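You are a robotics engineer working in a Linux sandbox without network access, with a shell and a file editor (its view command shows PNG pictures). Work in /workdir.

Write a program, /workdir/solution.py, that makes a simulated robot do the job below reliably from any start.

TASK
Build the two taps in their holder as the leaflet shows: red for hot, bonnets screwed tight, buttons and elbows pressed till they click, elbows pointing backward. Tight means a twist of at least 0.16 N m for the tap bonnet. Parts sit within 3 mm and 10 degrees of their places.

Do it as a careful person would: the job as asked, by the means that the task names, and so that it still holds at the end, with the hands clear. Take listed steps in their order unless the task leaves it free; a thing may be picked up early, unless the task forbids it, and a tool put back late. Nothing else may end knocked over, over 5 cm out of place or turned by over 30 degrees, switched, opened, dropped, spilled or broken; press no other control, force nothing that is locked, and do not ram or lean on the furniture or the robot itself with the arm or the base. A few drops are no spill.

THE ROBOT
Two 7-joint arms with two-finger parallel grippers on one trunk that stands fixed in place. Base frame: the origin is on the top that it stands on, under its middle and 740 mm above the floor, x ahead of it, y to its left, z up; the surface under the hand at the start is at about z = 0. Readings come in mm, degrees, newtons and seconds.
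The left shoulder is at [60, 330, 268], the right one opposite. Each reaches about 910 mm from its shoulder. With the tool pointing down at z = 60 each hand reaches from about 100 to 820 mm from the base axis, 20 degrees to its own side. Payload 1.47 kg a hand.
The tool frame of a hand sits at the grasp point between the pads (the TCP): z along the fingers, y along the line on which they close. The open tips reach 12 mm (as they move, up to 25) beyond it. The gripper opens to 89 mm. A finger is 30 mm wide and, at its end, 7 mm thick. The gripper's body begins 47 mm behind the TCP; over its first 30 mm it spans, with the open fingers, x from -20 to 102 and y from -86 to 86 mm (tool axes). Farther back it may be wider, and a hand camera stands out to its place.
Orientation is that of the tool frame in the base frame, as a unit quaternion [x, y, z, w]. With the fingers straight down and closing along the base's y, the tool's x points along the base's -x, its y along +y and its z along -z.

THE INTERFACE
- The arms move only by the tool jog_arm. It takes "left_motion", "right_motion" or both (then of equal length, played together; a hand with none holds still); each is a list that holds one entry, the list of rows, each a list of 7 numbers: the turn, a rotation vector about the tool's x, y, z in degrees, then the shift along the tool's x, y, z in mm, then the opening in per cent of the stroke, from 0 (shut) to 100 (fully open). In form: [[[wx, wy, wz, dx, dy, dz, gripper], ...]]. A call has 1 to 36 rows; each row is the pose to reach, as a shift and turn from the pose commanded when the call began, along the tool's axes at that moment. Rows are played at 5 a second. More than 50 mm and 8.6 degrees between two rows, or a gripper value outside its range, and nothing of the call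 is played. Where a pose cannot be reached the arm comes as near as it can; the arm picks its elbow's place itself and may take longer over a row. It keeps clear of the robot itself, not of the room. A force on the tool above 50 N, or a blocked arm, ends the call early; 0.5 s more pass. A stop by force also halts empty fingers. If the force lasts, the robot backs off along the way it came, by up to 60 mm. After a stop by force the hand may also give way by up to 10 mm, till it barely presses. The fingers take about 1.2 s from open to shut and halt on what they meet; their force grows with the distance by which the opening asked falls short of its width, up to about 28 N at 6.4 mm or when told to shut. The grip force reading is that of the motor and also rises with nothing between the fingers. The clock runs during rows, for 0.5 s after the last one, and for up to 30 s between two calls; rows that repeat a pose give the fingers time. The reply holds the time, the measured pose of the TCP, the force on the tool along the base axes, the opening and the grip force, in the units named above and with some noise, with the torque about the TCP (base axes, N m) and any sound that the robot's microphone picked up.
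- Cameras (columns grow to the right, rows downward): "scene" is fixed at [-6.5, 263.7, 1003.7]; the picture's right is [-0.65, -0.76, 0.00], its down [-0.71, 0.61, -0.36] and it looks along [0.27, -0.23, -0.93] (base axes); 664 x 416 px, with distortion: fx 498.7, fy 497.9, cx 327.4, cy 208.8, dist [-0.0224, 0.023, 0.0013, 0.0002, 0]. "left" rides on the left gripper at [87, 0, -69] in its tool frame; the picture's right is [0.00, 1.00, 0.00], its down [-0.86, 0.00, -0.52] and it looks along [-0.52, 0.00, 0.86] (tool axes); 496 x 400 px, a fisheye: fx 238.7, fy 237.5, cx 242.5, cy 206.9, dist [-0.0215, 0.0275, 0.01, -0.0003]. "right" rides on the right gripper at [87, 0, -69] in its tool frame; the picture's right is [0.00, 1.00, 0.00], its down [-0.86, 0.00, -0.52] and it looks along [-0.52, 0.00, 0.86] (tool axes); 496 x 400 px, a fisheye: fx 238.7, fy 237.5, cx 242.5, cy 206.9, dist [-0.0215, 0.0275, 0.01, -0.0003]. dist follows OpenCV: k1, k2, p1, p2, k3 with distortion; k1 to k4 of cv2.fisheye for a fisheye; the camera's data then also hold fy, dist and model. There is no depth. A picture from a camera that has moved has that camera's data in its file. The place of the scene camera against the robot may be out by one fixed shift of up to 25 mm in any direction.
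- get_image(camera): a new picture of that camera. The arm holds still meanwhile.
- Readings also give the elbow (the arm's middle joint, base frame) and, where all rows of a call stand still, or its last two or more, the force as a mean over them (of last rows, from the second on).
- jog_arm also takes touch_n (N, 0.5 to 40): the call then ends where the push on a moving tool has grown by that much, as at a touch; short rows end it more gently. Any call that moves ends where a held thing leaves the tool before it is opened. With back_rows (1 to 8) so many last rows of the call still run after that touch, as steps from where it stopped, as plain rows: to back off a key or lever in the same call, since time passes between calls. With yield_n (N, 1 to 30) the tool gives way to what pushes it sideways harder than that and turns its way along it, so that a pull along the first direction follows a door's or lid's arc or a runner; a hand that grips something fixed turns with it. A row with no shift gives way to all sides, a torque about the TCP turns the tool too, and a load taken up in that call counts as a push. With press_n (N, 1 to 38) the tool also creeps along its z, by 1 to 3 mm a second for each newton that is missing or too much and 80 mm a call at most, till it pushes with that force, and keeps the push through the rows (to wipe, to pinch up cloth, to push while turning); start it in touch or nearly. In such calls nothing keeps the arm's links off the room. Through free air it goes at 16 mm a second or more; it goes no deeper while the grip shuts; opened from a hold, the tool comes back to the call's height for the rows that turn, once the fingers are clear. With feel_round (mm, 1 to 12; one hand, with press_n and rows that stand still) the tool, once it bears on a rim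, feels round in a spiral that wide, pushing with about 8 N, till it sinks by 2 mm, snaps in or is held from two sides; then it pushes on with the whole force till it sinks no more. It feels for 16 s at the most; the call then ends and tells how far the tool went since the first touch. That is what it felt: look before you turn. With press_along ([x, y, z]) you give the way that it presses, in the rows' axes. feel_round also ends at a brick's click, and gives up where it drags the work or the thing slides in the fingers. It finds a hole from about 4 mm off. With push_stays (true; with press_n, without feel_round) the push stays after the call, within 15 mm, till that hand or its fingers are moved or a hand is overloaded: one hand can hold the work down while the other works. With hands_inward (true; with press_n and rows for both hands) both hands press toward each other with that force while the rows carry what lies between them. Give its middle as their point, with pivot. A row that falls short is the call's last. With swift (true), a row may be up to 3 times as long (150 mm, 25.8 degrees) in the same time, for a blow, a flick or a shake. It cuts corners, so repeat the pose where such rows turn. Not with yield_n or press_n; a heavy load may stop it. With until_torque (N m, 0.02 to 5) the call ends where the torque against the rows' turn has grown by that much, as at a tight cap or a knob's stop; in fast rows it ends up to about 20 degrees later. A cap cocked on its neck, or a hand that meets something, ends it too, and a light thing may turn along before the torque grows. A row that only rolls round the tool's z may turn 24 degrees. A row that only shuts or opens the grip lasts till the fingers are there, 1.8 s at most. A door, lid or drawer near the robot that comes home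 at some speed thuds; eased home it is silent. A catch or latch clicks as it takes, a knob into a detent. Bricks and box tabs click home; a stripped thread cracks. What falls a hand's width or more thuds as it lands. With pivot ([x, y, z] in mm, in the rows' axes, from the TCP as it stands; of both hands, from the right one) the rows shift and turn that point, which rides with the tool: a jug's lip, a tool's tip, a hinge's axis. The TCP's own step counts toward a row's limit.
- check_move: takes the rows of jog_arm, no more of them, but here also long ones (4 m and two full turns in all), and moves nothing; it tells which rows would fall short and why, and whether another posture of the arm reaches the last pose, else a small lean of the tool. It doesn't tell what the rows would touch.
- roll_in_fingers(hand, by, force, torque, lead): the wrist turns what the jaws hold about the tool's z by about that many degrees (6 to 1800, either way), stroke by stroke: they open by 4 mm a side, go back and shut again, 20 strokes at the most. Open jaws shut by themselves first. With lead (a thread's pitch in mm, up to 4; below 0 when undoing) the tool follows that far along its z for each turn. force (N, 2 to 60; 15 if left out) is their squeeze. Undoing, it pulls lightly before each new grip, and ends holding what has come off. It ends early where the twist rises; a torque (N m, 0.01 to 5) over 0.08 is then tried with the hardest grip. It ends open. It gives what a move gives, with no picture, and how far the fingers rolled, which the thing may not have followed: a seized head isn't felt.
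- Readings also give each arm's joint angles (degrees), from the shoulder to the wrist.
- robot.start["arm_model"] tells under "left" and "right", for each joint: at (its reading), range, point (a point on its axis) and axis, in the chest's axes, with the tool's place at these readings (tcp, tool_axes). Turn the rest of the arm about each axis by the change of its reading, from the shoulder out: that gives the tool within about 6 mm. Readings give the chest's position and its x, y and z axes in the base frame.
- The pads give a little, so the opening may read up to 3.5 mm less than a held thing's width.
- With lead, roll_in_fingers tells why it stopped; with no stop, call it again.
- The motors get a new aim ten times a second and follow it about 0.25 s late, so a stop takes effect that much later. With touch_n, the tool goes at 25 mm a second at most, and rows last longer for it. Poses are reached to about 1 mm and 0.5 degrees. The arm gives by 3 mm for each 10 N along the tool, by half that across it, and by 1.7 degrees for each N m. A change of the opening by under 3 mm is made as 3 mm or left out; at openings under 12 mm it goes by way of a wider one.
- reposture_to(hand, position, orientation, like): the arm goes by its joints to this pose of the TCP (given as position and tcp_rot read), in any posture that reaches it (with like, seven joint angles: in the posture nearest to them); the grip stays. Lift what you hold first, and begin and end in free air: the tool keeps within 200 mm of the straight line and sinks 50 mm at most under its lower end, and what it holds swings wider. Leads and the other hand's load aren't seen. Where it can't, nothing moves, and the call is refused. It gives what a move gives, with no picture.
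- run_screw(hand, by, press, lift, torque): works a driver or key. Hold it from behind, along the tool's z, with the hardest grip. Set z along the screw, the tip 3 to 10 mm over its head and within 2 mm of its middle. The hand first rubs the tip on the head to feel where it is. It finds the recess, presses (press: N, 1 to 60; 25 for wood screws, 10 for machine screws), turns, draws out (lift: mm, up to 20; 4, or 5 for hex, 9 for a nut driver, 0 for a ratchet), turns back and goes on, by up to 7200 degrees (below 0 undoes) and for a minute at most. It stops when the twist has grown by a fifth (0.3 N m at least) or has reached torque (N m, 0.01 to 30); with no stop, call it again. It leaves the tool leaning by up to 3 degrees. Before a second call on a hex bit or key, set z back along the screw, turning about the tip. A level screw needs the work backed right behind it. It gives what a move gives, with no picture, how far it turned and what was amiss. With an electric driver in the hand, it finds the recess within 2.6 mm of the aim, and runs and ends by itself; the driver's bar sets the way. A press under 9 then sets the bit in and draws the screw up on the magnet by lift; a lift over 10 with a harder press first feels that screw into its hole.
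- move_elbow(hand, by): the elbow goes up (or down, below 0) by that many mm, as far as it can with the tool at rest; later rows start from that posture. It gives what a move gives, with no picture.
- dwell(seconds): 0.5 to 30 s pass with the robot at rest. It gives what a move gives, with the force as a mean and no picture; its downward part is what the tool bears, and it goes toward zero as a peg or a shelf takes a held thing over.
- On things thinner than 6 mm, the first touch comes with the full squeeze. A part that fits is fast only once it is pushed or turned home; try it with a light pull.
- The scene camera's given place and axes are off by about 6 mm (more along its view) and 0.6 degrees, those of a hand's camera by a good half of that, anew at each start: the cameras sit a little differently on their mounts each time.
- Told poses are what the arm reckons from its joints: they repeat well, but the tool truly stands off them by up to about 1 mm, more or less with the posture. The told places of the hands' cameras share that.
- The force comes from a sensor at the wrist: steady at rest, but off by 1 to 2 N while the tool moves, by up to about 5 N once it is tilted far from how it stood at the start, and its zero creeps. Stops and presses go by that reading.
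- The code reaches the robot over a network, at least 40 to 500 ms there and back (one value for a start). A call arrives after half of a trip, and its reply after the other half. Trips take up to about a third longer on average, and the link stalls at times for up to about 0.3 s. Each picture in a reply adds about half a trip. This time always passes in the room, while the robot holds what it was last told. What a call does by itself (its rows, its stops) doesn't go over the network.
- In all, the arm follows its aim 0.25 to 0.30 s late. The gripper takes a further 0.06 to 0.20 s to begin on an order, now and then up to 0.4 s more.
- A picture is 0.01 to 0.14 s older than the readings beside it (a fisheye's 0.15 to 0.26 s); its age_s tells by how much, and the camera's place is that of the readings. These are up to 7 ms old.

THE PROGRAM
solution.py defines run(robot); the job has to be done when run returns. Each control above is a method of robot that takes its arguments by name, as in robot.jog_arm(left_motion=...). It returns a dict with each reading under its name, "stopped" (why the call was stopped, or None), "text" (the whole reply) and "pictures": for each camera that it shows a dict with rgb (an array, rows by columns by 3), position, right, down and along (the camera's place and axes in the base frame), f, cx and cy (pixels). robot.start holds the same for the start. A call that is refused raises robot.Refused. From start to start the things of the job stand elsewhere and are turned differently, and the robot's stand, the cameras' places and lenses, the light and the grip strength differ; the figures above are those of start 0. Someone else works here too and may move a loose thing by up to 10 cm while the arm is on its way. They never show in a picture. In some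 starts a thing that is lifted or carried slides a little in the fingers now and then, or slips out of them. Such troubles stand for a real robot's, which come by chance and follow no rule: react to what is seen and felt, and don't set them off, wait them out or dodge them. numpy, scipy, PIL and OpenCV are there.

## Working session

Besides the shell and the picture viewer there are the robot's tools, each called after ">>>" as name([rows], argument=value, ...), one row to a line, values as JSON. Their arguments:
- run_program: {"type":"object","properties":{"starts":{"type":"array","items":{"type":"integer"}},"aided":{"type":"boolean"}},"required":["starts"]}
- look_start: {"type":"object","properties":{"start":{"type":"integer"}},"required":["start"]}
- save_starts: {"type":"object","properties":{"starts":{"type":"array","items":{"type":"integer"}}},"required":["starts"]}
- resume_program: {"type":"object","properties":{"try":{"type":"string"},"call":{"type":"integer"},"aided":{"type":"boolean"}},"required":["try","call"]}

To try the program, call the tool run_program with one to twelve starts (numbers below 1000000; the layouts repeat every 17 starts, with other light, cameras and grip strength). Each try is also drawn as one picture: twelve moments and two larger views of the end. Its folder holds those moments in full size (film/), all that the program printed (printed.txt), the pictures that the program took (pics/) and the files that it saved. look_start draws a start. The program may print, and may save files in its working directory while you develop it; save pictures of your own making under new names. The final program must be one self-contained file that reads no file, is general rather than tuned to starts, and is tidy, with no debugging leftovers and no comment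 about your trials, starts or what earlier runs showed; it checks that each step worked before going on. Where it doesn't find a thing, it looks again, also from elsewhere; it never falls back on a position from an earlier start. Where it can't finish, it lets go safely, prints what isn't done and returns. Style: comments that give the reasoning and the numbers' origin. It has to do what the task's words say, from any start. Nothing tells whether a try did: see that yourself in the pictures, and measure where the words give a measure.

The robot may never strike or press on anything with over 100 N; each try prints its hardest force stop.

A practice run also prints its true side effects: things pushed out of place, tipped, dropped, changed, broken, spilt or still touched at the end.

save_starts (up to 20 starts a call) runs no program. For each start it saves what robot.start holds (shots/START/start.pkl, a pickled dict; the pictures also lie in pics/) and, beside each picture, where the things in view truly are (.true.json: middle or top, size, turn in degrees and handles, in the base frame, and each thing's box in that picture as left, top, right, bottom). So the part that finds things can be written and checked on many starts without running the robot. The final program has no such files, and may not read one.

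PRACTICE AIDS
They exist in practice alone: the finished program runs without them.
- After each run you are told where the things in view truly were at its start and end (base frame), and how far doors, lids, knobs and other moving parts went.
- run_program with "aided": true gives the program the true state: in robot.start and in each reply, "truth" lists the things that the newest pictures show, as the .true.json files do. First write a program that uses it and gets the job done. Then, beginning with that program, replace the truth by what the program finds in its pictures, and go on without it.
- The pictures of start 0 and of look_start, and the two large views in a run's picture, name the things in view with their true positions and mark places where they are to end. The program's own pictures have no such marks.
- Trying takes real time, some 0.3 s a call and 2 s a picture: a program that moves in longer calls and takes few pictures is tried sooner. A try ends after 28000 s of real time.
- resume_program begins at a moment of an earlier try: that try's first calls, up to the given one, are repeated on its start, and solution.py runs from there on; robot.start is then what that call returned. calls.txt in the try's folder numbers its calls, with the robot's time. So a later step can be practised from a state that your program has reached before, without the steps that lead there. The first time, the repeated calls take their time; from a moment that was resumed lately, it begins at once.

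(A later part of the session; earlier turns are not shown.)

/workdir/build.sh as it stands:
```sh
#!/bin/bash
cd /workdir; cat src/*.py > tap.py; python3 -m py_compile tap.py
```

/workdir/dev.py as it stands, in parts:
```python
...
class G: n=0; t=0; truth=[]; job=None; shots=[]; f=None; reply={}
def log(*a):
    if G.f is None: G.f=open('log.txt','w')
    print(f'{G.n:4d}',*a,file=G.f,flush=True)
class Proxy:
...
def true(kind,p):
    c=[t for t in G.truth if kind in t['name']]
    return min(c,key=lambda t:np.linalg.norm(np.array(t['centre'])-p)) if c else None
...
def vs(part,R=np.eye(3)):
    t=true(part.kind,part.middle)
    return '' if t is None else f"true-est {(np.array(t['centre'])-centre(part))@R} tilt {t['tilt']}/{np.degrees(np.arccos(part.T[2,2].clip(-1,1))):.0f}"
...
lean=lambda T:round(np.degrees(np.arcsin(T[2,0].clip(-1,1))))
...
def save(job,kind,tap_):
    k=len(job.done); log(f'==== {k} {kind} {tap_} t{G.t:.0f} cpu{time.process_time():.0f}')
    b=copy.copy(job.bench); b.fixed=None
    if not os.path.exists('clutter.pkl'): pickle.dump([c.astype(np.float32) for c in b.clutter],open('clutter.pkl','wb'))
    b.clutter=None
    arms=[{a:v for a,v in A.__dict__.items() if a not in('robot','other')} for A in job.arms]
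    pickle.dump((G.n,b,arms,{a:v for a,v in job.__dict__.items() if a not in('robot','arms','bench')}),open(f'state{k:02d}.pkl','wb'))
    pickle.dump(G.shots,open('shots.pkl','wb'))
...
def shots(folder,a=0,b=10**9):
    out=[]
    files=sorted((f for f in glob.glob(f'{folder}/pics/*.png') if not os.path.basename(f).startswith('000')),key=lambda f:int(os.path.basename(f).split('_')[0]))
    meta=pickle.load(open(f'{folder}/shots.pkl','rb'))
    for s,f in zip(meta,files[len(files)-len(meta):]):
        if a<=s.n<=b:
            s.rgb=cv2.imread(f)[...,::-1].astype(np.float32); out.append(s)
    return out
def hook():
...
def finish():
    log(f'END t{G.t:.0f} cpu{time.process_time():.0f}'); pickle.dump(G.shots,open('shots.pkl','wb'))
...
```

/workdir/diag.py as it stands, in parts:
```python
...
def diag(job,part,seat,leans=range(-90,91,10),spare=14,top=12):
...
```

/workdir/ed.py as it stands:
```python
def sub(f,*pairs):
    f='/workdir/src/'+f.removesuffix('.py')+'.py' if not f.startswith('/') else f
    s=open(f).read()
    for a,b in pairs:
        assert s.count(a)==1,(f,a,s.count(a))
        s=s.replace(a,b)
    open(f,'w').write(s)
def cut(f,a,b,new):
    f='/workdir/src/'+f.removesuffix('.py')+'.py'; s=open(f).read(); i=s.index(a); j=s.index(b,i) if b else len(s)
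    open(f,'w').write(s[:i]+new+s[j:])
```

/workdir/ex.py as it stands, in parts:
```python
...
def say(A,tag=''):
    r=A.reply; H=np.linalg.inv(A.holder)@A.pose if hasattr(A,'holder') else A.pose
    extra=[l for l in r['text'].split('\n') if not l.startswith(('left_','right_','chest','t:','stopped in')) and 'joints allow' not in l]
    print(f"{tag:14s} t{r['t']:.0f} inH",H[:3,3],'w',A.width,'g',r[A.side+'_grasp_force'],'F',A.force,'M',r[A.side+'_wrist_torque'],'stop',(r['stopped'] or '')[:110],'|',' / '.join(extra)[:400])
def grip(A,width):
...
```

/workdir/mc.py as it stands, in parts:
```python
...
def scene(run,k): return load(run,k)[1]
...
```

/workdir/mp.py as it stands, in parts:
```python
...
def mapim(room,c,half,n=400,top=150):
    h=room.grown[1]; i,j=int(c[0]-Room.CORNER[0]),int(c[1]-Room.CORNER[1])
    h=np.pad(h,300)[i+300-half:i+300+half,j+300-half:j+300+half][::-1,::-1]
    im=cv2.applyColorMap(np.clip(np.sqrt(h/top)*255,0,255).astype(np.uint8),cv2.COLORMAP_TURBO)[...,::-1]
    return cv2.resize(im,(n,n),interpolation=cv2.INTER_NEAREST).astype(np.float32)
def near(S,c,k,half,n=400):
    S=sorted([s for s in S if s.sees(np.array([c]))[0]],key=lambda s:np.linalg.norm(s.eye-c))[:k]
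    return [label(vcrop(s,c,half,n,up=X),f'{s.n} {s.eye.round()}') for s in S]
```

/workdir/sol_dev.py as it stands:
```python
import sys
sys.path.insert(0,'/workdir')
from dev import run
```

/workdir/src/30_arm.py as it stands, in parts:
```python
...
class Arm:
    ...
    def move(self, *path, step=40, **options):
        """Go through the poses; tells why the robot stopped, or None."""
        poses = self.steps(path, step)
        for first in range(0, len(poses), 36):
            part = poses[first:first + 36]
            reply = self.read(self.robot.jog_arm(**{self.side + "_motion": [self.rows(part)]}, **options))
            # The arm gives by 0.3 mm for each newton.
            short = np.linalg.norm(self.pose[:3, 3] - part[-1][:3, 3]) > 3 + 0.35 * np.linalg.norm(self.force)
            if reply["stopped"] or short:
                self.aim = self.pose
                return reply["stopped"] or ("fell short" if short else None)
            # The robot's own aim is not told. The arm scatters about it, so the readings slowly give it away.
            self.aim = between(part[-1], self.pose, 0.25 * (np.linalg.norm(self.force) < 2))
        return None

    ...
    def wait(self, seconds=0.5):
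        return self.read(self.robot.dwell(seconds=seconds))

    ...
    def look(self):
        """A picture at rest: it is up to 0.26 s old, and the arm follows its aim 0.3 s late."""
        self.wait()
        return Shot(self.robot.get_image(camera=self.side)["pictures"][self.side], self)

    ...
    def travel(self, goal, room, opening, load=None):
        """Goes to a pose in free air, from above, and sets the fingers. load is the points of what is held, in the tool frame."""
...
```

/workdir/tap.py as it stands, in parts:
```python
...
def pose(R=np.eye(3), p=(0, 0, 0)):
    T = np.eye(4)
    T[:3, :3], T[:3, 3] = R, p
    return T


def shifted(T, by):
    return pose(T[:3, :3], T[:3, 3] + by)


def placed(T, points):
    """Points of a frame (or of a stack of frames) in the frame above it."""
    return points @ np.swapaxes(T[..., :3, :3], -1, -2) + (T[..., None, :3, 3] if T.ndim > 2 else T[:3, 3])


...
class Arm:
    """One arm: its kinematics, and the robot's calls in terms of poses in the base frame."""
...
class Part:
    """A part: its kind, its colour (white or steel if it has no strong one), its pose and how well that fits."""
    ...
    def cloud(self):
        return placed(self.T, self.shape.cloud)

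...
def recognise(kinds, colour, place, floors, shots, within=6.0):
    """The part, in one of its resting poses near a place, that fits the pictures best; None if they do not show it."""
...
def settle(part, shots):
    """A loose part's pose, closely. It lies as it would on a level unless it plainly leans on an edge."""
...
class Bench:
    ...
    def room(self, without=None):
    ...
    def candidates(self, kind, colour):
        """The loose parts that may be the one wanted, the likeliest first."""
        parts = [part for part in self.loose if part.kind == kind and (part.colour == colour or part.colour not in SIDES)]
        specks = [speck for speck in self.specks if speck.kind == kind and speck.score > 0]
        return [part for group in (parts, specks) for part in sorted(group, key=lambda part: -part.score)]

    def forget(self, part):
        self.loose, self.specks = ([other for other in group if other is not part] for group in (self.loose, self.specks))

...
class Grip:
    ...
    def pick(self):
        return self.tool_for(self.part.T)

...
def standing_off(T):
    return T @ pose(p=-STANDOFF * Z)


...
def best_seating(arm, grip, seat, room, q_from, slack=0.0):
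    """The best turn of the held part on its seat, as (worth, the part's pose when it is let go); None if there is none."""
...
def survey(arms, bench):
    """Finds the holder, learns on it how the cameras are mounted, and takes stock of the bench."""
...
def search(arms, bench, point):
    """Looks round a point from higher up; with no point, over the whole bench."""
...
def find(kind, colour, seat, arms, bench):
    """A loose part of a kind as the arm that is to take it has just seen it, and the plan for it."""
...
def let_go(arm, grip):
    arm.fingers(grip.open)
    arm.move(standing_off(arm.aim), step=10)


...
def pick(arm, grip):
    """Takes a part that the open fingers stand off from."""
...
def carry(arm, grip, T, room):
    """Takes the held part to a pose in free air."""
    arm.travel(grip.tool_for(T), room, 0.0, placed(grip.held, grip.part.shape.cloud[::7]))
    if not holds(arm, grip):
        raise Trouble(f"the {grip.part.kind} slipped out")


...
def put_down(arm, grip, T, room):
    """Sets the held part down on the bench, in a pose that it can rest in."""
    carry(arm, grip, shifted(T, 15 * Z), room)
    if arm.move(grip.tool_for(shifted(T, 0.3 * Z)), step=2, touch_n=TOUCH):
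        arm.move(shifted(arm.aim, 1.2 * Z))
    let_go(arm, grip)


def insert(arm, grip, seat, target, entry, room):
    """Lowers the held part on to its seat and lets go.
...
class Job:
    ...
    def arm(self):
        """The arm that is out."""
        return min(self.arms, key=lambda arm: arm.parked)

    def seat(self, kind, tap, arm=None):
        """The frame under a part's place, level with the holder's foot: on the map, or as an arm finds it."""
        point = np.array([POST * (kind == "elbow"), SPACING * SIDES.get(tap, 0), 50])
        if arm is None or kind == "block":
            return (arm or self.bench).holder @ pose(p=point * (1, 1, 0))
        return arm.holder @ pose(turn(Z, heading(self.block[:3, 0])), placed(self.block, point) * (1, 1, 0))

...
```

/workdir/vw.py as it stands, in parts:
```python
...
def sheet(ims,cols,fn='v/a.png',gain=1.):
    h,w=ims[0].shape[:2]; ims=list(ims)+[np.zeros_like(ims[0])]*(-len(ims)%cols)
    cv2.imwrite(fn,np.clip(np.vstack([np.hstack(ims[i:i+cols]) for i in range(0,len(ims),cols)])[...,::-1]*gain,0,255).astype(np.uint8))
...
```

```bash
cd /workdir && sed -n '/==== 13/,$p' runs/034_start151/log.txt | cut -c1-210 | head -24; sed -n '1015,1026p' runs/034_start151/calls.txt | tr '\n' ';'; echo; sed -n '/==== 13/,/==== 14/p' runs/034_start141/log.txt | cut -c1-210 | head; grep -c "fell short" runs/034_*/log.txt | tr '\n' ' '; grep -c REFUSED runs/034_*/log.txt | tr '\n' ' '
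```

```text
 991 ==== 13 elbow red t1625 cpu74
1008  inspect right elbow [ 181.9 -424.8   10.1] score 0.71 moved [ 0.3 -0.4 -0.5] true-est [-0.1 -0.  -0.3] tilt 90/90
1017  picked right lean 60 w 4.1 width 20.9 grip at [-12.3   0.   19.6]
1024    * jog_arm stopped in row 5 (right hand): the held thing left the tool; the comma  [0.9, 0.0, -0.2]
1024 TROUBLE in move it slipped out of the fingers
1025  let go at [ -17.2 -147.9   57.2] F [ 0.7 -0.1 -0.1] w 0.0
1047  search [ 281.  -417.8   57. ] [('elbow', array([ 141., -368.,   10.])), ('elbow', array([ 414., -306.,   10.])), ('bonnet', array([ 358., -253.,   27.]))]
1061  inspect right elbow [ 140.7 -368.2   10.1] score 0.73 moved [ 0.1  0.1 -0.8] true-est [-0.5  0.6  1. ] tilt 90/90
1061 TROUBLE in find no way was found to take it to its place
1075  inspect right elbow [ 140.8 -368.1    9.3] score 0.72 moved [ 0.  -0.   0.1] true-est [-0.5  0.6  0.9] tilt 90/90
1075 TROUBLE in find no way was found to take it to its place
1089  inspect right elbow [ 140.8 -368.1    9.4] score 0.72 moved [ 0. -0.  0.] true-est [-0.5  0.6  0.8] tilt 90/90
1089 TROUBLE in find no way was found to take it to its place
1103  inspect right elbow [ 140.8 -368.1    9.4] score 0.72 moved [0.1 0.1 0.1] true-est [-0.6  0.6  0.8] tilt 90/90
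1103 TROUBLE in find no way was found to take it to its place
1117  inspect right elbow [ 140.9 -368.     9.5] score 0.73 moved [-0.2 -0.1 -0.1] true-est [-0.4  0.7  0.8] tilt 90/90
1117 TROUBLE in find no way was found to take it to its place
1117 TROUBLE in fit the red tap's elbow could not be fitted
1118 END t1811 cpu99
1015 1659.9 s jog_arm;1016 1661.4 s jog_arm;1017 1662.6 s dwell;1018 1664.0 s jog_arm;1019 1666.0 s jog_arm;1020 1667.9 s jog_arm;1021 1669.0 s reposture_to;1022 1670.9 s jog_arm;1023 1672.0 s reposture_to;1024 1673.4 s jog_arm;1025 1674.7 s dwell;1026 1676.2 s jog_arm;
 984 ==== 13 elbow red t1642 cpu53
1001  inspect right elbow [ 120.8 -168.5   10.1] score 0.70 moved [-2.1  0.6 -1. ] true-est [-0.7 -0.   0.1] tilt 90/90
1011  picked right lean 50 w 4.0 width 20.4 grip at [-11.2   0.   20.3]
1016    * jog_arm stopped in row 5 (right hand): the held thing left the tool; the comma thud, thud [-1.7, 4.1, 2.3]
1016 TROUBLE in move it slipped out of the fingers
1017  let go at [-126.7 -193.1  301.1] F [-1.8  4.   2.1] w 0.0
1041  search [ 172.4 -163.   301.3] [('elbow', array([408., -32.,  10.])), ('spring', array([282., 128.,   5.])), ('button', array([106.,  29.,  12.]))]
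1157  search None [('spring', array([282., 128.,   5.])), ('elbow', array([106.,  33.,  10.])), ('elbow', array([409., -32.,  10.]))]
1173  inspect left elbow [106.2  33.2  10.1] score 0.69 moved [-0.4 -0.6 -0.7] true-est [ 0.  -0.7  0.8] tilt 90/90
1182  picked left lean 40 w 3.5 width 20.8 grip at [-9.3  0.  21.8]
runs/034_start136/log.txt:2 runs/034_start138/log.txt:6 runs/034_start139/log.txt:5 runs/034_start140/log.txt:4 runs/034_start141/log.txt:4 runs/034_start143/log.txt:4 runs/034_start144/log.txt:4 runs/034_start145/log.txt:6 runs/034_start148/log.txt:4 runs/034_start149/log.txt:6 runs/034_start150/log.txt:4 runs/034_start151/log.txt:4 runs/034_start136/log.txt:6 runs/034_start138/log.txt:0 runs/034_start139/log.txt:0 runs/034_start140/log.txt:5 runs/034_start141/log.txt:0 runs/034_start143/log.txt:0 runs/034_start144/log.txt:0 runs/034_start145/log.txt:6 runs/034_start148/log.txt:6 runs/034_start149/log.txt:0 runs/034_start150/log.txt:3 runs/034_start151/log.txt:0 
```

```bash
cd /workdir && grep -h "fell short" runs/034_start1{36,38,45,49}/log.txt | cut -c1-150; grep -h -A1 "REFUSED" runs/034_start1{36,40,45,48,50}/log.txt | grep "repost f" | cut -c1-150; grep -h TROUBLE runs/034_*/log.txt | cut -c6-70 | sed 's/\[.*//' | sort | uniq -c
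```

```text
1450    fell short right [ 1.3 -2.6 -9.9] at [249.3 -10.1 102.7] [ 55.  -7.   4. 148.   1.  39.  59.]
1452    fell short right [-2.7  3.2  9.9] at [246.4 -13.6 111.5] [ 55.  -9.   5. 148.   1.  41.  58.]
1106    fell short left [-0.7 -2.1 -5.6] at [299.  -12.3 125.5] [ 51.  -2.   4. 137.   0.  44. -95.]
1107    fell short left [1.1 1.6 5.4] at [297.2 -11.5 140.1] [ 51.  -3.   4. 136.   1.  47. -95.]
1236    fell short left [-2.3 -1.9 -9.8] at [348.7  72.2 102.5] [  36.   -4.    5.  144.    1.   39. -139.]
1238    fell short left [ 2.4  2.1 10. ] at [346.1  74.7 111.2] [  36.   -6.    5.  144.    1.   41. -139.]
1382    fell short left [-1.7 -2.  -9.6] at [349.4 -12.6 102.3] [  42.    6.    8.  132.   -1.   41. -130.]
1386    fell short left [2.6 3.  9.7] at [346.   -9.1 108.7] [  42.    5.    8.  132.   -1.   43. -130.]
1071    fell short left [-3.2 -1.3 -9.7] at [349.2 170.5 101.9] [  28.  -15.    1.  156.    0.   39. -151.]
1073    fell short left [3.4 1.8 9.8] at [345.3 172.4 110.8] [  28.  -17.    1.  156.    0.   41. -151.]
1225    fell short left [ 2.3  2.3 -9.7] at [348.3  86.6 101.9] [ 38.  -6.   2. 146.   0.  39.  40.]
1227    fell short left [-2.2 -2.6  9.9] at [345.8  89.4 110.7] [ 38.  -7.   2. 146.   0.  41.  40.]
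1305    fell short left [  2.    2.4 -10.8] at [348.5  86.2 101.9] [ 38.  -6.   2. 146.   0.  39.  40.]
1307    fell short left [-2.5 -2.5 11.3] at [345.7  88.8 109.3] [ 38.  -7.   2. 146.   0.  41.  40.]
 902    fell short left [ 1.2 -1.2 -6.4] at [ 298.7 -113.2  126. ] [ 59.  13.   2. 118.  -0.  48. -58.]
 903    fell short left [-1.3  1.2  6. ] at [ 298.3 -111.5  140. ] [ 59.  12.   3. 118.  -0.  51. -58.]
1033    fell short right [  2.3  -2.6 -11. ] at [349.1 -25.8 102.9] [ 44.   2.   2. 138.  -0.  40.  46.]
1035    fell short right [-2.6  2.8 11.2] at [346.1 -28.9 110.4] [ 44.   0.   3. 138.  -0.  42.  46.]
1151    fell short right [  1.1  -2.3 -10.2] at [ 349.5 -111.2  101.9] [ 34.  -8.   3. 150.   1.  38.  66.]
1152    fell short right [-1.4  2.8 10.4] at [ 347.  -112.9  111.5] [ 34. -10.   3. 149.   1.  41.  66.]
 905    repost failed left [-56. -56.  47. 164.  44.  70. 104.] [-57. -67.  50. 175.  49.  70. 102.]
 906    repost failed left [-56. -56.  47. 164.  44.  70. 104.] [-54. -73.  48. 170.  47.  81. 103.]
 908    repost failed left [-57. -55.  47. 157.  44.  77. 106.] [-57. -67.  50. 175.  49.  70. 102.]
1052    repost failed left [ 43. -20.  28. 128. -17.  79.   9.] [ 42.  19.  50. 126. -21.  44.  36.]
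1054    repost failed left [ 44. -15.  35. 124. -18.  78.  19.] [ 42.  19.  50. 126. -21.  44.  36.]
1056    repost failed left [ 43.  -9.  36. 123. -19.  74.  24.] [ 42.  19.  50. 126. -21.  44.  36.]
 287    repost failed left [-43. -35.  -1. 131.  -1.  84. -89.] [ -61. -110.  -50.  174.  -52.  114.  -87.]
 289    repost failed left [-48. -86. -28. 154. -28. 111. -87.] [ -61. -110.  -50.  174.  -52.  114.  -87.]
 939    repost failed left [131. -30.   5. 167. -14.  58. 144.] [ 66. -65.  50. 175.  48.  69. 110.]
 941    repost failed left [ 98. -61.  29. 171.  20.  76. 124.] [ 66. -65.  50. 175.  48.  69. 110.]
 943    repost failed left [ 89. -61.  34. 162.  26.  83. 121.] [ 66. -65.  50. 175.  48.  69. 110.]
 369    repost failed left [ 83. -69. -46. 177. -45.  72. 156.] [-21. -62.  50. 175.  48.  65. 118.]
 371    repost failed left [ 41. -75.  -7. 172.  -5.  82. 138.] [-21. -62.  50. 175.  48.  65. 118.]
 373    repost failed left [ 26. -72.   4. 163.   5.  88. 133.] [-21. -62.  50. 175.  48.  65. 118.]
 517    repost failed left [131. -29.   5. 166. -14.  58. 143.] [ 66. -64.  50. 174.  48.  68. 111.]
 519    repost failed left [ 98. -59.  29. 171.  20.  75. 125.] [ 66. -64.  50. 174.  48.  68. 111.]
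 521    repost failed left [ 89. -60.  35. 161.  26.  82. 122.] [ 66. -64.  50. 174.  48.  68. 111.]
 275    repost failed left [ -8. -41.   2. 170.   1.  51. 127.] [-40. -65.  50. 175.  48.  68. 119.]
 277    repost failed left [-22. -65.  26. 173.  25.  71. 123.] [-40. -65.  50. 175.  48.  68. 119.]
 279    repost failed left [-26. -64.  30. 164.  29.  78. 122.] [-40. -65.  50. 175.  48.  68. 119.]
 375    repost failed left [ 66. -36.   3. 170.   2.  45. 147.] [ 16. -61.  50. 175.  48.  65. 121.]
 377    repost failed left [ 49. -55.  19. 168.  20.  66. 137.] [ 16. -61.  50. 175.  48.  65. 121.]
 379    repost failed left [ 40. -55.  26. 160.  26.  75. 133.] [ 16. -61.  50. 175.  48.  65. 121.]
 376    repost failed left [ 17. -28.   0. 165.   0.  42. 142.] [ -7. -61.  50. 175.  48.  64. 102.]
 378    repost failed left [  7. -56.  26. 170.  25.  65. 121.] [ -7. -61.  50. 175.  48.  64. 102.]
 380    repost failed left [  2. -56.  31. 161.  29.  73. 118.] [ -7. -61.  50. 175.  48.  64. 102.]
      6 TROUBLE in find no way was found to take it to its place
      1 TROUBLE in fit the red tap's elbow could not be fitted
      7 TROUBLE in move it slipped out of the fingers
      8 TROUBLE in travel the left arm finds no way to 
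```

```bash
cd /workdir && python3 - <<'EOF'
from ed import *
sub('30_arm',("""            # The arm gives by 0.3 mm for each newton.
            short = np.linalg.norm(self.pose[:3, 3] - part[-1][:3, 3]) > 3 + 0.35 *""","""            # The arm gives by up to half a millimetre for each newton.
            short = np.linalg.norm(self.pose[:3, 3] - part[-1][:3, 3]) > 3 + 0.6 *"""))
EOF
./build.sh; cat > solution.py <<'EOF'
import sys
sys.path.insert(0,'/workdir')
from dev import *
import dev,tap
def run(robot):
    hook(); robot=Proxy(robot); job=Job(robot); tap.survey(job.arms,job.bench); b=job.bench
    b.fitted.append(job.part('block','white',10))
    save(job,'x','y')
    cur={}
    def note(arm,tag):
        g=cur['g']; r=G.reply; arm.look()
        t=true('elbow',placed(arm.pose@g.held,np.array([8,0,13.5])))
        log('    ',tag,'z',round(arm.pose[2,3]),'lean',lean(arm.pose),'roll',round(np.degrees(np.arcsin(arm.pose[2,1]))),'w',arm.width,'F',r.get(arm.side+'_grasp_force'),vs(Part('elbow','red',arm.pose@g.held),arm.pose[:3,:3]))
    mv=Arm.move
    def move(arm,*p,**k):
        r=mv(arm,*p,**k)
        if cur.get('g') and cur.get('on') and r is None: note(arm,f'rows{len(p)}')
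        return r
    Arm.move=move
    for rep in range(5):
        col=('red','blue')[rep%2]; seat=job.seat('elbow',col); cur.clear()
        try:
            part,best=find('elbow',col,seat,job.arms,b); arm,g=best.arm,best.grip
            arm.travel(standing_off(g.pick),b.room(),g.open); tap.pick(arm,g); b.forget(part); room=b.room(); cur.update(g=g,on=True)
            note(arm,'picked')
            try:
                if best.stop is None:
                    S=best_seating(arm,g,seat,room,arm.q,1.5)[1]; S[2,3]=80; carry(arm,g,S,room)
                    arm.wait(10); note(arm,'waited')
                carry(arm,g,shifted(part.T,15*Z) if best.stop is None else shifted(best.stop,15*Z),room); cur.clear()
                T=part.T if best.stop is None else best.stop
                tap.put_down(arm,g,T,room); b.loose.append(Part('elbow',col,T,1))
            except Trouble as e:
                cur.clear(); log('LOST',e); arm.wait(); place=(arm.pose@g.held)[:3,3]; let_go(arm,g); b.missed.append(('elbow',place))
        except Trouble as e: log('T',e)
    finish()
EOF
```

```text
(no output)
```

>>> run_program(starts=[143,144,150], aided=true)

```text
start 143: the program ran to its end; ended at 738 s after 617 calls; force stops 0; side effects: none; picture: runs/035_start143/film.png
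truly, at the start (base frame, mm): tap block middle [386.0, -120.0, 28.0], turned -104.0 degrees; valve seal middle [438.0, 118.0, 6.0], turned -48.0 degrees; red plunger middle [506.0, 373.0, 23.0], turned 96.0 degrees; spring middle [193.0, 235.0, 7.0], turned -64.0 degrees; brass washer middle [375.0, 285.0, 16.0], turned -90.0 degrees; valve seal middle [284.0, -110.0, 6.0], turned -34.0 degrees; blue plunger middle [345.0, 415.0, 23.0], turned -144.0 degrees; spring middle [220.0, 101.0, 7.0], turned -17.0 degrees; brass washer middle [375.0, 225.0, 16.0], turned -90.0 degrees; tap bonnet middle [577.0, -319.0, 12.0], turned 111.0 degrees; red push button middle [179.0, 174.0, 7.0], turned 165.0 degrees; red hose elbow middle [289.0, -210.0, 8.0], turned -2.0 degrees; tap bonnet middle [311.0, -403.0, 12.0], turned 176.0 degrees; blue push button middle [249.0, 358.0, 13.0], turned -167.0 degrees; blue hose elbow middle [462.0, -352.0, 8.0], turned 86.0 degrees; tap leaflet middle [601.0, -30.0, 133.0], turned -96.0 degrees
truly, at the end (base frame, mm): tap block middle [386.0, -120.0, 28.0], turned -104.0 degrees; valve seal middle [438.0, 118.0, 6.0], turned -48.0 degrees; red plunger middle [506.0, 373.0, 23.0], turned 96.0 degrees; spring middle [193.0, 235.0, 7.0], turned -64.0 degrees; brass washer middle [375.0, 285.0, 16.0], turned -90.0 degrees; valve seal middle [284.0, -110.0, 6.0], turned -34.0 degrees; blue plunger middle [345.0, 415.0, 23.0], turned -144.0 degrees; spring middle [220.0, 101.0, 7.0], turned -17.0 degrees; brass washer middle [375.0, 225.0, 16.0], turned -90.0 degrees; tap bonnet middle [577.0, -319.0, 12.0], turned 111.0 degrees; red push button middle [179.0, 174.0, 7.0], turned 165.0 degrees; red hose elbow middle [236.0, -250.0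, 9.0], turned 18.0 degrees; tap bonnet middle [311.0, -403.0, 12.0], turned 176.0 degrees; blue push button middle [249.0, 358.0, 13.0], turned -166.0 degrees; blue hose elbow middle [461.0, -349.0, 9.0], turned 88.0 degrees; tap leaflet middle [601.0, -30.0, 133.0], turned -96.0 degrees

start 144: the program ran to its end; ended at 953 s after 711 calls; force stops 0; side effects: none; picture: runs/035_start144/film.png
truly, at the start (base frame, mm): tap block middle [342.0, -110.0, 28.0], turned -165.0 degrees; valve seal middle [430.0, 26.0, 6.0], turned -160.0 degrees; red plunger middle [405.0, 428.0, 23.0], turned -152.0 degrees; spring middle [317.0, 207.0, 13.0], turned 58.0 degrees; brass washer middle [366.0, 278.0, 16.0], turned -92.0 degrees; valve seal middle [437.0, 291.0, 12.0], turned -66.0 degrees; blue plunger middle [197.0, 160.0, 23.0], turned 70.0 degrees; spring middle [337.0, 340.0, 13.0], turned -135.0 degrees; brass washer middle [365.0, 218.0, 16.0], turned -92.0 degrees; tap bonnet middle [249.0, -256.0, 12.0], turned 121.0 degrees; red push button middle [467.0, 95.0, 7.0], turned -20.0 degrees; red hose elbow middle [506.0, -258.0, 8.0], turned 70.0 degrees; tap bonnet middle [428.0, -238.0, 12.0], turned -103.0 degrees; blue push button middle [295.0, 388.0, 7.0], turned -90.0 degrees; blue hose elbow middle [338.0, -267.0, 8.0], turned -79.0 degrees; tap leaflet middle [613.0, 27.0, 133.0], turned -87.0 degrees
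truly, at the end (base frame, mm): tap block middle [342.0, -110.0, 28.0], turned -165.0 degrees; red plunger middle [405.0, 428.0, 23.0], turned -152.0 degrees; blue plunger middle [197.0, 160.0, 23.0], turned 70.0 degrees; tap bonnet middle [249.0, -256.0, 12.0], turned 121.0 degrees; red hose elbow middle [506.0, -258.0, 9.0], turned 75.0 degrees; tap bonnet middle [428.0, -238.0, 12.0], turned -103.0 degrees; blue hose elbow middle [338.0, -268.0, 9.0], turned -77.0 degrees; tap leaflet middle [613.0, 27.0, 133.0], turned -87.0 degrees

start 150: the program ran to its end; ended at 808 s after 709 calls; force stops 0; side effects: none; picture: runs/035_start150/film.png
truly, at the start (base frame, mm): tap block middle [194.0, -370.0, 28.0], turned 90.0 degrees; valve seal middle [235.0, -72.0, 6.0], turned -75.0 degrees; red plunger middle [468.0, -110.0, 23.0], turned 138.0 degrees; spring middle [336.0, 256.0, 13.0], turned 108.0 degrees; brass washer middle [375.0, 185.0, 16.0], turned -90.0 degrees; valve seal middle [215.0, -163.0, 6.0], turned 100.0 degrees; blue plunger middle [273.0, 320.0, 23.0], turned -42.0 degrees; spring middle [299.0, -228.0, 7.0], turned 58.0 degrees; brass washer middle [375.0, 125.0, 16.0], turned -90.0 degrees; tap bonnet middle [173.0, -249.0, 12.0], turned 28.0 degrees; red push button middle [337.0, 75.0, 7.0], turned 111.0 degrees; red hose elbow middle [378.0, -463.0, 8.0], turned 160.0 degrees; tap bonnet middle [154.0, -51.0, 12.0], turned 131.0 degrees; blue push button middle [162.0, 107.0, 7.0], turned -42.0 degrees; blue hose elbow middle [389.0, -133.0, 8.0], turned 175.0 degrees; parts board middle [348.0, 185.0, 7.0], turned -90.0 degrees
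truly, at the end (base frame, mm): tap block middle [194.0, -370.0, 28.0], turned 90.0 degrees; valve seal middle [235.0, -72.0, 6.0], turned -75.0 degrees; red plunger middle [468.0, -110.0, 23.0], turned 138.0 degrees; spring middle [336.0, 256.0, 13.0], turned 108.0 degrees; brass washer middle [375.0, 185.0, 16.0], turned -90.0 degrees; valve seal middle [215.0, -163.0, 6.0], turned 100.0 degrees; blue plunger middle [273.0, 320.0, 23.0], turned -42.0 degrees; spring middle [299.0, -228.0, 7.0], turned 58.0 degrees; brass washer middle [375.0, 125.0, 16.0], turned -90.0 degrees; tap bonnet middle [173.0, -249.0, 12.0], turned 28.0 degrees; red push button middle [337.0, 75.0, 7.0], turned 111.0 degrees; red hose elbow middle [376.0, -464.0, 9.0], turned 163.0 degrees; tap bonnet middle [154.0, -51.0, 12.0], turned 131.0 degrees; blue push button middle [162.0, 107.0, 7.0], turned -42.0 degrees; blue hose elbow middle [388.0, -132.0, 9.0], turned 177.0 degrees; white cartridge middle [258.0, 482.0, 35.0], turned -90.0 degrees
```

```bash
cd /workdir && cat > d.py <<'EOF'
import re,glob,numpy as np
for f in sorted(glob.glob('runs/035*/log.txt')):
    print('#',f); line=''
    for l in open(f):
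        if ' picked ' in l and 'grip at' in l: print(line); line=l[6:].strip()[7:]+' :'
        m=re.search(r'z (\d+) lean (\S+) roll (\S+) w (\S+) F (\S+) true-est \[(.*?)\] tilt (\d+)/(\d+)',l)
        if m:
            v=np.array(m[6].split(),float); line+=f' {m[1]}/{m[2]}/{m[4]}({v[0]:.0f},{v[2]:.0f},{int(m[7])-int(m[8])})'
        if 'LOST' in l or 'Traceback' in l: line+=' LOST'
    print(line)
EOF
python3 d.py | cut -c1-520; grep -m3 " F " runs/035_start143/log.txt
```

```text
# runs/035_start143/log.txt

right lean 40 w 3.8 width 20.4 grip at [-9.4  0.  21.2] : 32/40/20.4(2,-0,0) 102/40/20.4(1,-0,0) 105/27/20.4(1,-0,0) 102/7/20.4(1,-0,0) 111/-17/20.4(1,-1,0) 108/-40/20.4(1,-0,1) 130/-55/20.4(0,-1,0) 128/-53/20.4(1,-0,0) LOST
left lean 50 w 4.0 width 20.4 grip at [-11.    0.   19.9] : 32/50/20.4(1,1,0) 102/50/20.4(1,1,0) 102/51/20.4(0,1,0) 103/51/20.4(-0,1,0) 123/46/20.4(-0,1,0) 135/26/20.4(-0,0,1) 112/7/20.4(0,0,0) 101/-8/20.4(1,0,1) 99/-21/20.4(0,0,1) 100/-32/20.4(0,0,0) 99/-40/20.4(0,-0,1) 95/-40/20.4(-0,-0,1) 95/-40/20.4(0,0,1) 100/-40/20.4(0,0,1) 95/-30/20.4(-0,0,0) 98/-16/20.4(-0,-0,0) 110/0/20.4(-0,0,1) 124/19/20.4(-0,1,0) 118/39/20.4(-0,-0,0) 101/52/20.4(-0,0,1) 100/51/20.4(-0,-0,1) 102/50/20.4(1,0,0) 47/50/20.4(-2,-2,2)
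left lean -20 w 4.2 width 32.8 grip at [14.7  5.5 16.3] : 37/-20/32.8(-0,0,-1) 98/-20/32.8(-1,1,-1) 98/-20/32.8(0,1,-1) 97/-20/32.8(0,1,-1) 99/-20/32.8(-0,-0,-2) 100/-20/32.8(-0,0,-1) 101/-20/32.8(0,0,-1) 98/-20/32.8(-0,0,-1) 101/-20/32.8(0,-0,-1) 101/-20/32.8(0,1,-1) 46/-20/32.8(-0,0,-1)
left lean 50 w 4.0 width 20.8 grip at [-10.6   0.   19.9] : 32/50/20.8(1,0,0) 101/50/20.8(0,-0,0) 100/51/20.8(1,-0,-1) 102/51/20.8(1,0,-1) 123/47/20.8(1,-0,-1) 135/27/20.8(0,0,-1) 106/7/20.4(1,0,0) 100/-8/20.4(-0,-1,4) 99/-21/20.4(-0,-1,4) 101/-32/20.4(-0,-1,4) 100/-40/20.4(-0,-1,4) 95/-40/20.4(-0,-0,4) 95/-40/20.4(-0,-0,4) 100/-40/20.4(-0,-1,4) 96/-29/20.4(0,-0,4) 97/-16/20.4(-0,-0,4) 110/1/20.4(0,-1,3) 123/19/20.4(-0,-1,4) 114/39/20.4(0,-0,4) 101/52/20.4(0,-1,4) 100/52/20.4(0,-0,4) 101/50/20.4(0,-0,4) 47/50/20.4(
left lean 50 w 4.0 width 20.4 grip at [-10.8   0.   20.2] : 32/50/20.4(1,1,0) 102/50/20.4(0,1,0) 105/38/20.4(1,1,0) 102/26/20.4(1,1,0) 102/13/20.4(0,1,0) 103/0/20.4(1,1,0) 96/-13/20.4(0,1,0) 101/-27/20.4(1,1,0) 100/-40/20.4(0,1,1) 95/-40/20.4(1,1,1) 95/-40/20.4(1,1,1) 100/-40/20.4(1,1,1) 102/-29/20.4(1,1,0) 97/-19/20.4(1,1,0) 100/-7/20.4(1,1,0) 103/9/20.4(1,1,0) 104/24/20.4(1,1,0) 101/40/20.4(1,1,0) 103/50/20.4(2,1,0) 102/50/20.4(0,1,0) 47/50/20.4(2,1,0)
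# runs/035_start144/log.txt

right lean 50 w 4.0 width 20.5 grip at [-10.2   0.   20.2] : 31/50/20.5(1,-0,0) 102/50/20.5(0,-0,0) 101/49/20.5(-0,-0,0) 100/41/20.5(0,-0,0) 104/27/20.5(0,0,0) 100/8/20.5(-1,-1,1) 101/-15/20.5(-1,-1,2) 96/-38/20.5(-1,-0,1) 109/-44/20.5(-0,-1,-1) 101/-40/20.5(-0,-2,2) 95/-40/20.5(-0,-1,2) 95/-40/20.5(-0,-1,2) 101/-40/20.5(-0,-2,2) 99/-40/20.5(-1,-1,1) 100/-36/20.5(-0,-1,2) 100/-11/20.5(-1,-1,1) 102/12/20.5(-1,-1,1) 102/30/20.5(-0,-1,2) 103/44/20.5(-1,-1,2) 100/50/20.5(-0,-1,2) 101/50/20.5(-1,-1,1) 46/50/20.5(-1,-2,1
right lean 50 w 4.0 width 20.5 grip at [-11.1   0.   20.2] : 31/50/20.5(1,-1,0) 101/50/20.5(0,-1,0) 104/39/20.5(-0,-1,0) 107/17/20.5(0,-1,0) 103/-8/20.5(1,-0,-1) 106/-30/20.5(0,-1,0) 103/-40/20.5(-0,-0,1) 99/-40/20.5(0,-1,3) 100/-40/20.5(0,-0,3) 95/-40/20.5(0,-1,3) 95/-40/20.5(0,-1,3) 100/-40/20.5(0,-1,3) 105/-33/20.5(0,-1,0) 104/-14/20.5(-0,-1,1) 105/9/20.5(0,-1,2) 107/32/20.5(-0,-1,3) 98/48/20.5(0,-1,3) 98/50/20.5(0,-1,3) 101/50/20.5(-0,-0,3) 46/50/20.5(-0,-0,3)
right lean 50 w 4.0 width 20.5 grip at [-10.6   0.   20.1] : 32/50/20.5(1,0,0) 102/50/20.5(0,0,0) 102/48/20.5(1,0,0) 102/41/20.5(1,1,0) 105/27/20.5(0,1,0) 101/9/20.5(1,1,0) 101/-14/20.5(1,0,0) 96/-38/20.5(1,1,0) 108/-44/20.5(1,1,1) 100/-40/20.5(1,1,1) 96/-40/20.5(0,1,1) 96/-40/20.5(0,1,1) 101/-40/20.5(0,1,1) 99/-40/20.5(0,1,0) 100/-35/20.5(1,0,0) 100/-10/20.5(0,0,0) 103/13/20.5(1,1,0) 104/32/20.5(1,0,0) 100/44/20.5(-0,0,0) 101/50/20.5(1,0,0) 101/50/20.5(1,0,0) 46/50/20.5(0,0,0)
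right lean 50 w 4.0 width 20.8 grip at [-11.1   0.   20.2] : 32/50/20.8(1,-2,0) 102/50/20.8(1,-1,0) 104/39/20.8(1,-2,0) 106/17/20.8(1,-1,0) 104/-9/20.8(1,-1,1) 107/-30/20.8(1,-2,1) 98/-40/20.8(2,-2,0) 99/-40/20.8(1,-2,0) 100/-40/20.8(1,-1,0) 95/-40/20.8(1,-1,0) 95/-40/20.8(1,-1,0) 100/-40/20.8(1,-1,0) 104/-33/20.8(1,-2,0) 108/-14/20.8(1,-2,0) 105/10/20.8(1,-2,0) 107/31/20.8(1,-1,0) 98/48/20.8(1,-2,1) 98/51/20.8(1,-1,0) 101/50/20.8(1,-2,0) 46/50/20.8(1,-2,0)
left lean 50 w 4.0 width 20.5 grip at [-11.6   0.   20.7] : 32/50/20.5(-0,-1,0) 101/50/20.5(-0,-1,0) 102/34/20.5(-1,-2,0) 106/16/20.5(-1,-1,0) 98/-3/20.5(-1,-1,0) 100/-23/20.5(-1,-0,1) 100/-39/20.5(-0,-0,0) 125/-52/20.5(-0,-0,-1) 110/-46/20.5(0,-0,-1) 101/-40/20.5(-0,0,0) 96/-40/20.5(1,-0,0) 96/-40/20.5(0,-0,0) 100/-40/20.5(1,-0,0) 101/-31/20.5(-0,0,0) 97/-17/20.5(-0,-0,0) 101/-2/20.5(-1,-1,1) 104/15/20.5(-1,-1,0) 126/34/20.5(-0,-1,0) 145/54/20.5(-0,-2,0) 100/59/20.5(0,-1,0) 101/55/20.5(-0,-1,1) 103/50/20.5(-1,-2,0
# runs/035_start150/log.txt

right lean 60 w 4.1 width 20.4 grip at [-11.9   0.   19.3] : 30/60/20.4(0,-1,0) 100/60/20.4(0,-0,0) 134/49/20.4(-0,-0,0) 125/34/20.4(-0,-1,0) 103/18/20.4(0,-1,0) 102/3/20.4(0,-0,0) 101/-10/20.4(0,-1,0) 101/-20/20.4(-0,-1,0) 103/-26/20.4(0,-1,1) 99/-29/20.4(-1,-0,0) 98/-30/20.4(-0,-1,1) 98/-30/20.4(-0,-1,1) 100/-32/20.4(-0,-0,0) 101/-31/20.4(-0,-1,1) 100/-28/20.4(0,-1,0) 102/-23/20.4(0,-1,0) 100/-13/20.4(0,-1,0) 104/8/20.4(0,-0,0) 104/27/20.4(0,-1,0) 101/43/20.4(0,-1,1) 102/53/20.4(0,-0,0) 100/60/20.4(-0,-1,0) 46/60
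right lean 60 w 3.2 width 20.4 grip at [-11.9   0.   22.7] : 32/60/20.4(0,-1,0) 102/60/20.4(0,-1,0) 104/49/20.4(-0,-1,0) 107/31/20.4(1,-1,0) 107/13/20.4(0,-1,0) 103/-5/20.4(0,-1,0) 104/-20/20.4(1,-1,0) 103/-32/20.4(-0,-1,0) 103/-39/20.4(-0,-1,0) 98/-41/20.4(-0,-0,0) 97/-36/20.4(-0,-1,-1) 106/-30/20.4(-0,-1,0) 100/-30/20.4(-0,-1,0) 100/-30/20.4(-0,-1,0) 105/-30/20.4(-0,-1,0) 100/-31/20.4(-0,-1,0) 108/-28/20.4(0,-0,0) 108/-17/20.4(0,-1,0) 107/0/20.4(0,-1,0) 105/21/20.4(0,-1,0) 104/46/20.4(0,-1,0) 102/67/20.4(0,-1,0) 
right lean 60 w 4.1 width 20.4 grip at [-12.    0.   18.8] : 30/60/20.4(0,-1,0) 100/60/20.4(-0,-1,0) 135/49/20.4(0,-0,0) 126/34/20.4(0,-1,0) 103/18/20.4(-0,-1,0) 103/3/20.4(0,-1,0) 102/-10/20.4(-0,-1,0) 100/-20/20.4(-0,-0,0) 104/-26/20.4(-0,-1,0) 100/-36/20.4(0,-1,0) 99/-37/20.4(-0,-1,0) 103/-34/20.4(-0,-1,0) 98/-30/20.4(-0,-1,0) 97/-30/20.4(0,-1,0) 100/-32/20.4(-0,-0,0) 102/-32/20.4(0,-1,0) 100/-29/20.4(-0,-1,0) 102/-24/20.4(-0,-1,0) 102/-14/20.4(-0,-1,0) 100/7/20.4(-0,-1,0) 103/27/20.4(-0,-1,0) 102/45/20.4(-1,-1,
right lean 50 w 3.2 width 20.4 grip at [-11.2   0.   22.1] : 33/50/20.4(0,-1,0) 103/50/20.4(0,-1,0) 105/41/20.4(-0,-1,0) 106/19/20.4(1,-1,0) 104/-10/20.4(-0,-1,0) 102/-36/20.4(1,-1,0) 97/-40/20.4(0,-1,0) 101/-40/20.4(0,-1,0) 97/-40/20.4(1,-1,0) 97/-40/20.4(1,-1,0) 101/-40/20.4(0,-1,0) 105/-20/20.4(1,-0,1) 104/9/20.4(1,-1,0) 107/34/20.4(-0,-0,0) 102/54/20.4(1,-1,0) 104/60/20.4(-0,-1,0) 102/56/20.4(1,-0,0) 103/50/20.4(0,-1,0) 48/50/20.4(0,-0,0)
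right lean 60 w 4.1 width 20.4 grip at [-11.6   0.   19.5] : 30/60/20.4(-0,-1,0) 100/60/20.4(0,-0,0) 149/49/20.4(-1,-0,0) 126/34/20.4(-0,-1,0) 104/17/20.4(-1,-1,0) 100/3/20.4(-0,-1,0) 104/-9/20.4(-0,-1,0) 103/-20/20.4(-1,-1,0) 103/-27/20.4(-1,-0,0) 99/-30/20.4(-1,-1,0) 98/-30/20.4(-1,-0,1) 98/-30/20.4(-1,-1,1) 101/-32/20.4(-1,-0,1) 102/-32/20.4(-1,-2,1) 102/-29/20.4(-1,-0,0) 104/-24/20.4(-0,-1,1) 103/-15/20.4(-1,-1,0) 102/7/20.4(-1,-1,0) 105/27/20.4(-1,-1,0) 103/45/20.4(-0,-1,0) 100/59/20.4(-1,-1,0) 46/59/20.4(-0,-
 188      picked z 32 lean 40 roll 0 w 20.4 F 28.0 true-est [ 1.6  0.2 -0.2] tilt 90/90
 191      rows1 z 102 lean 40 roll 0 w 20.4 F 28.0 true-est [ 0.6  0.2 -0.5] tilt 90/90
 194      rows6 z 105 lean 27 roll 19 w 20.4 F 28.3 true-est [ 1.2  0.1 -0.5] tilt 80/80
```

```bash
cd /workdir; cp sol_dev.py solution.py; cat > d.py <<'EOF'
from mc import *
job=scene('runs/034_start151',13); b=job.bench
b.forget(b.candidates('elbow','red')[0])
S=shots('runs/034_start151',1062,1075)
part=settle(recognise(['elbow'],'red',np.array([140,-368,0.]),[0],S),S); b.loose.append(part)
print(part.T.round(2),part.middle,np.linalg.norm(part.cloud[:,:2]-job.arms[1].foot[:2],axis=1).min())
diag(job,part,None,range(-150,151,10),8,8)
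sheet(near(S,part.middle,3,70,300)+[mapim(b.room(),part.middle,120,300)],4,gain=1.3)
EOF
python3 d.py
```

```text
[[  -0.3   -0.1    0.9  128.6]
 [   0.9    0.2    0.4 -375.7]
 [  -0.2    1.     0.    10.1]
 [   0.     0.     0.     1. ]] [ 140.8 -368.1    9.4] 74.11274659642635
35 grips
right yaw -69 lean 60 w 2.1 hand 25 14 50 [-1. 17. 23.] [14. 13.  3.] [-113.   23.   50.  155.   -6.   70. -161.]
1 rows
```

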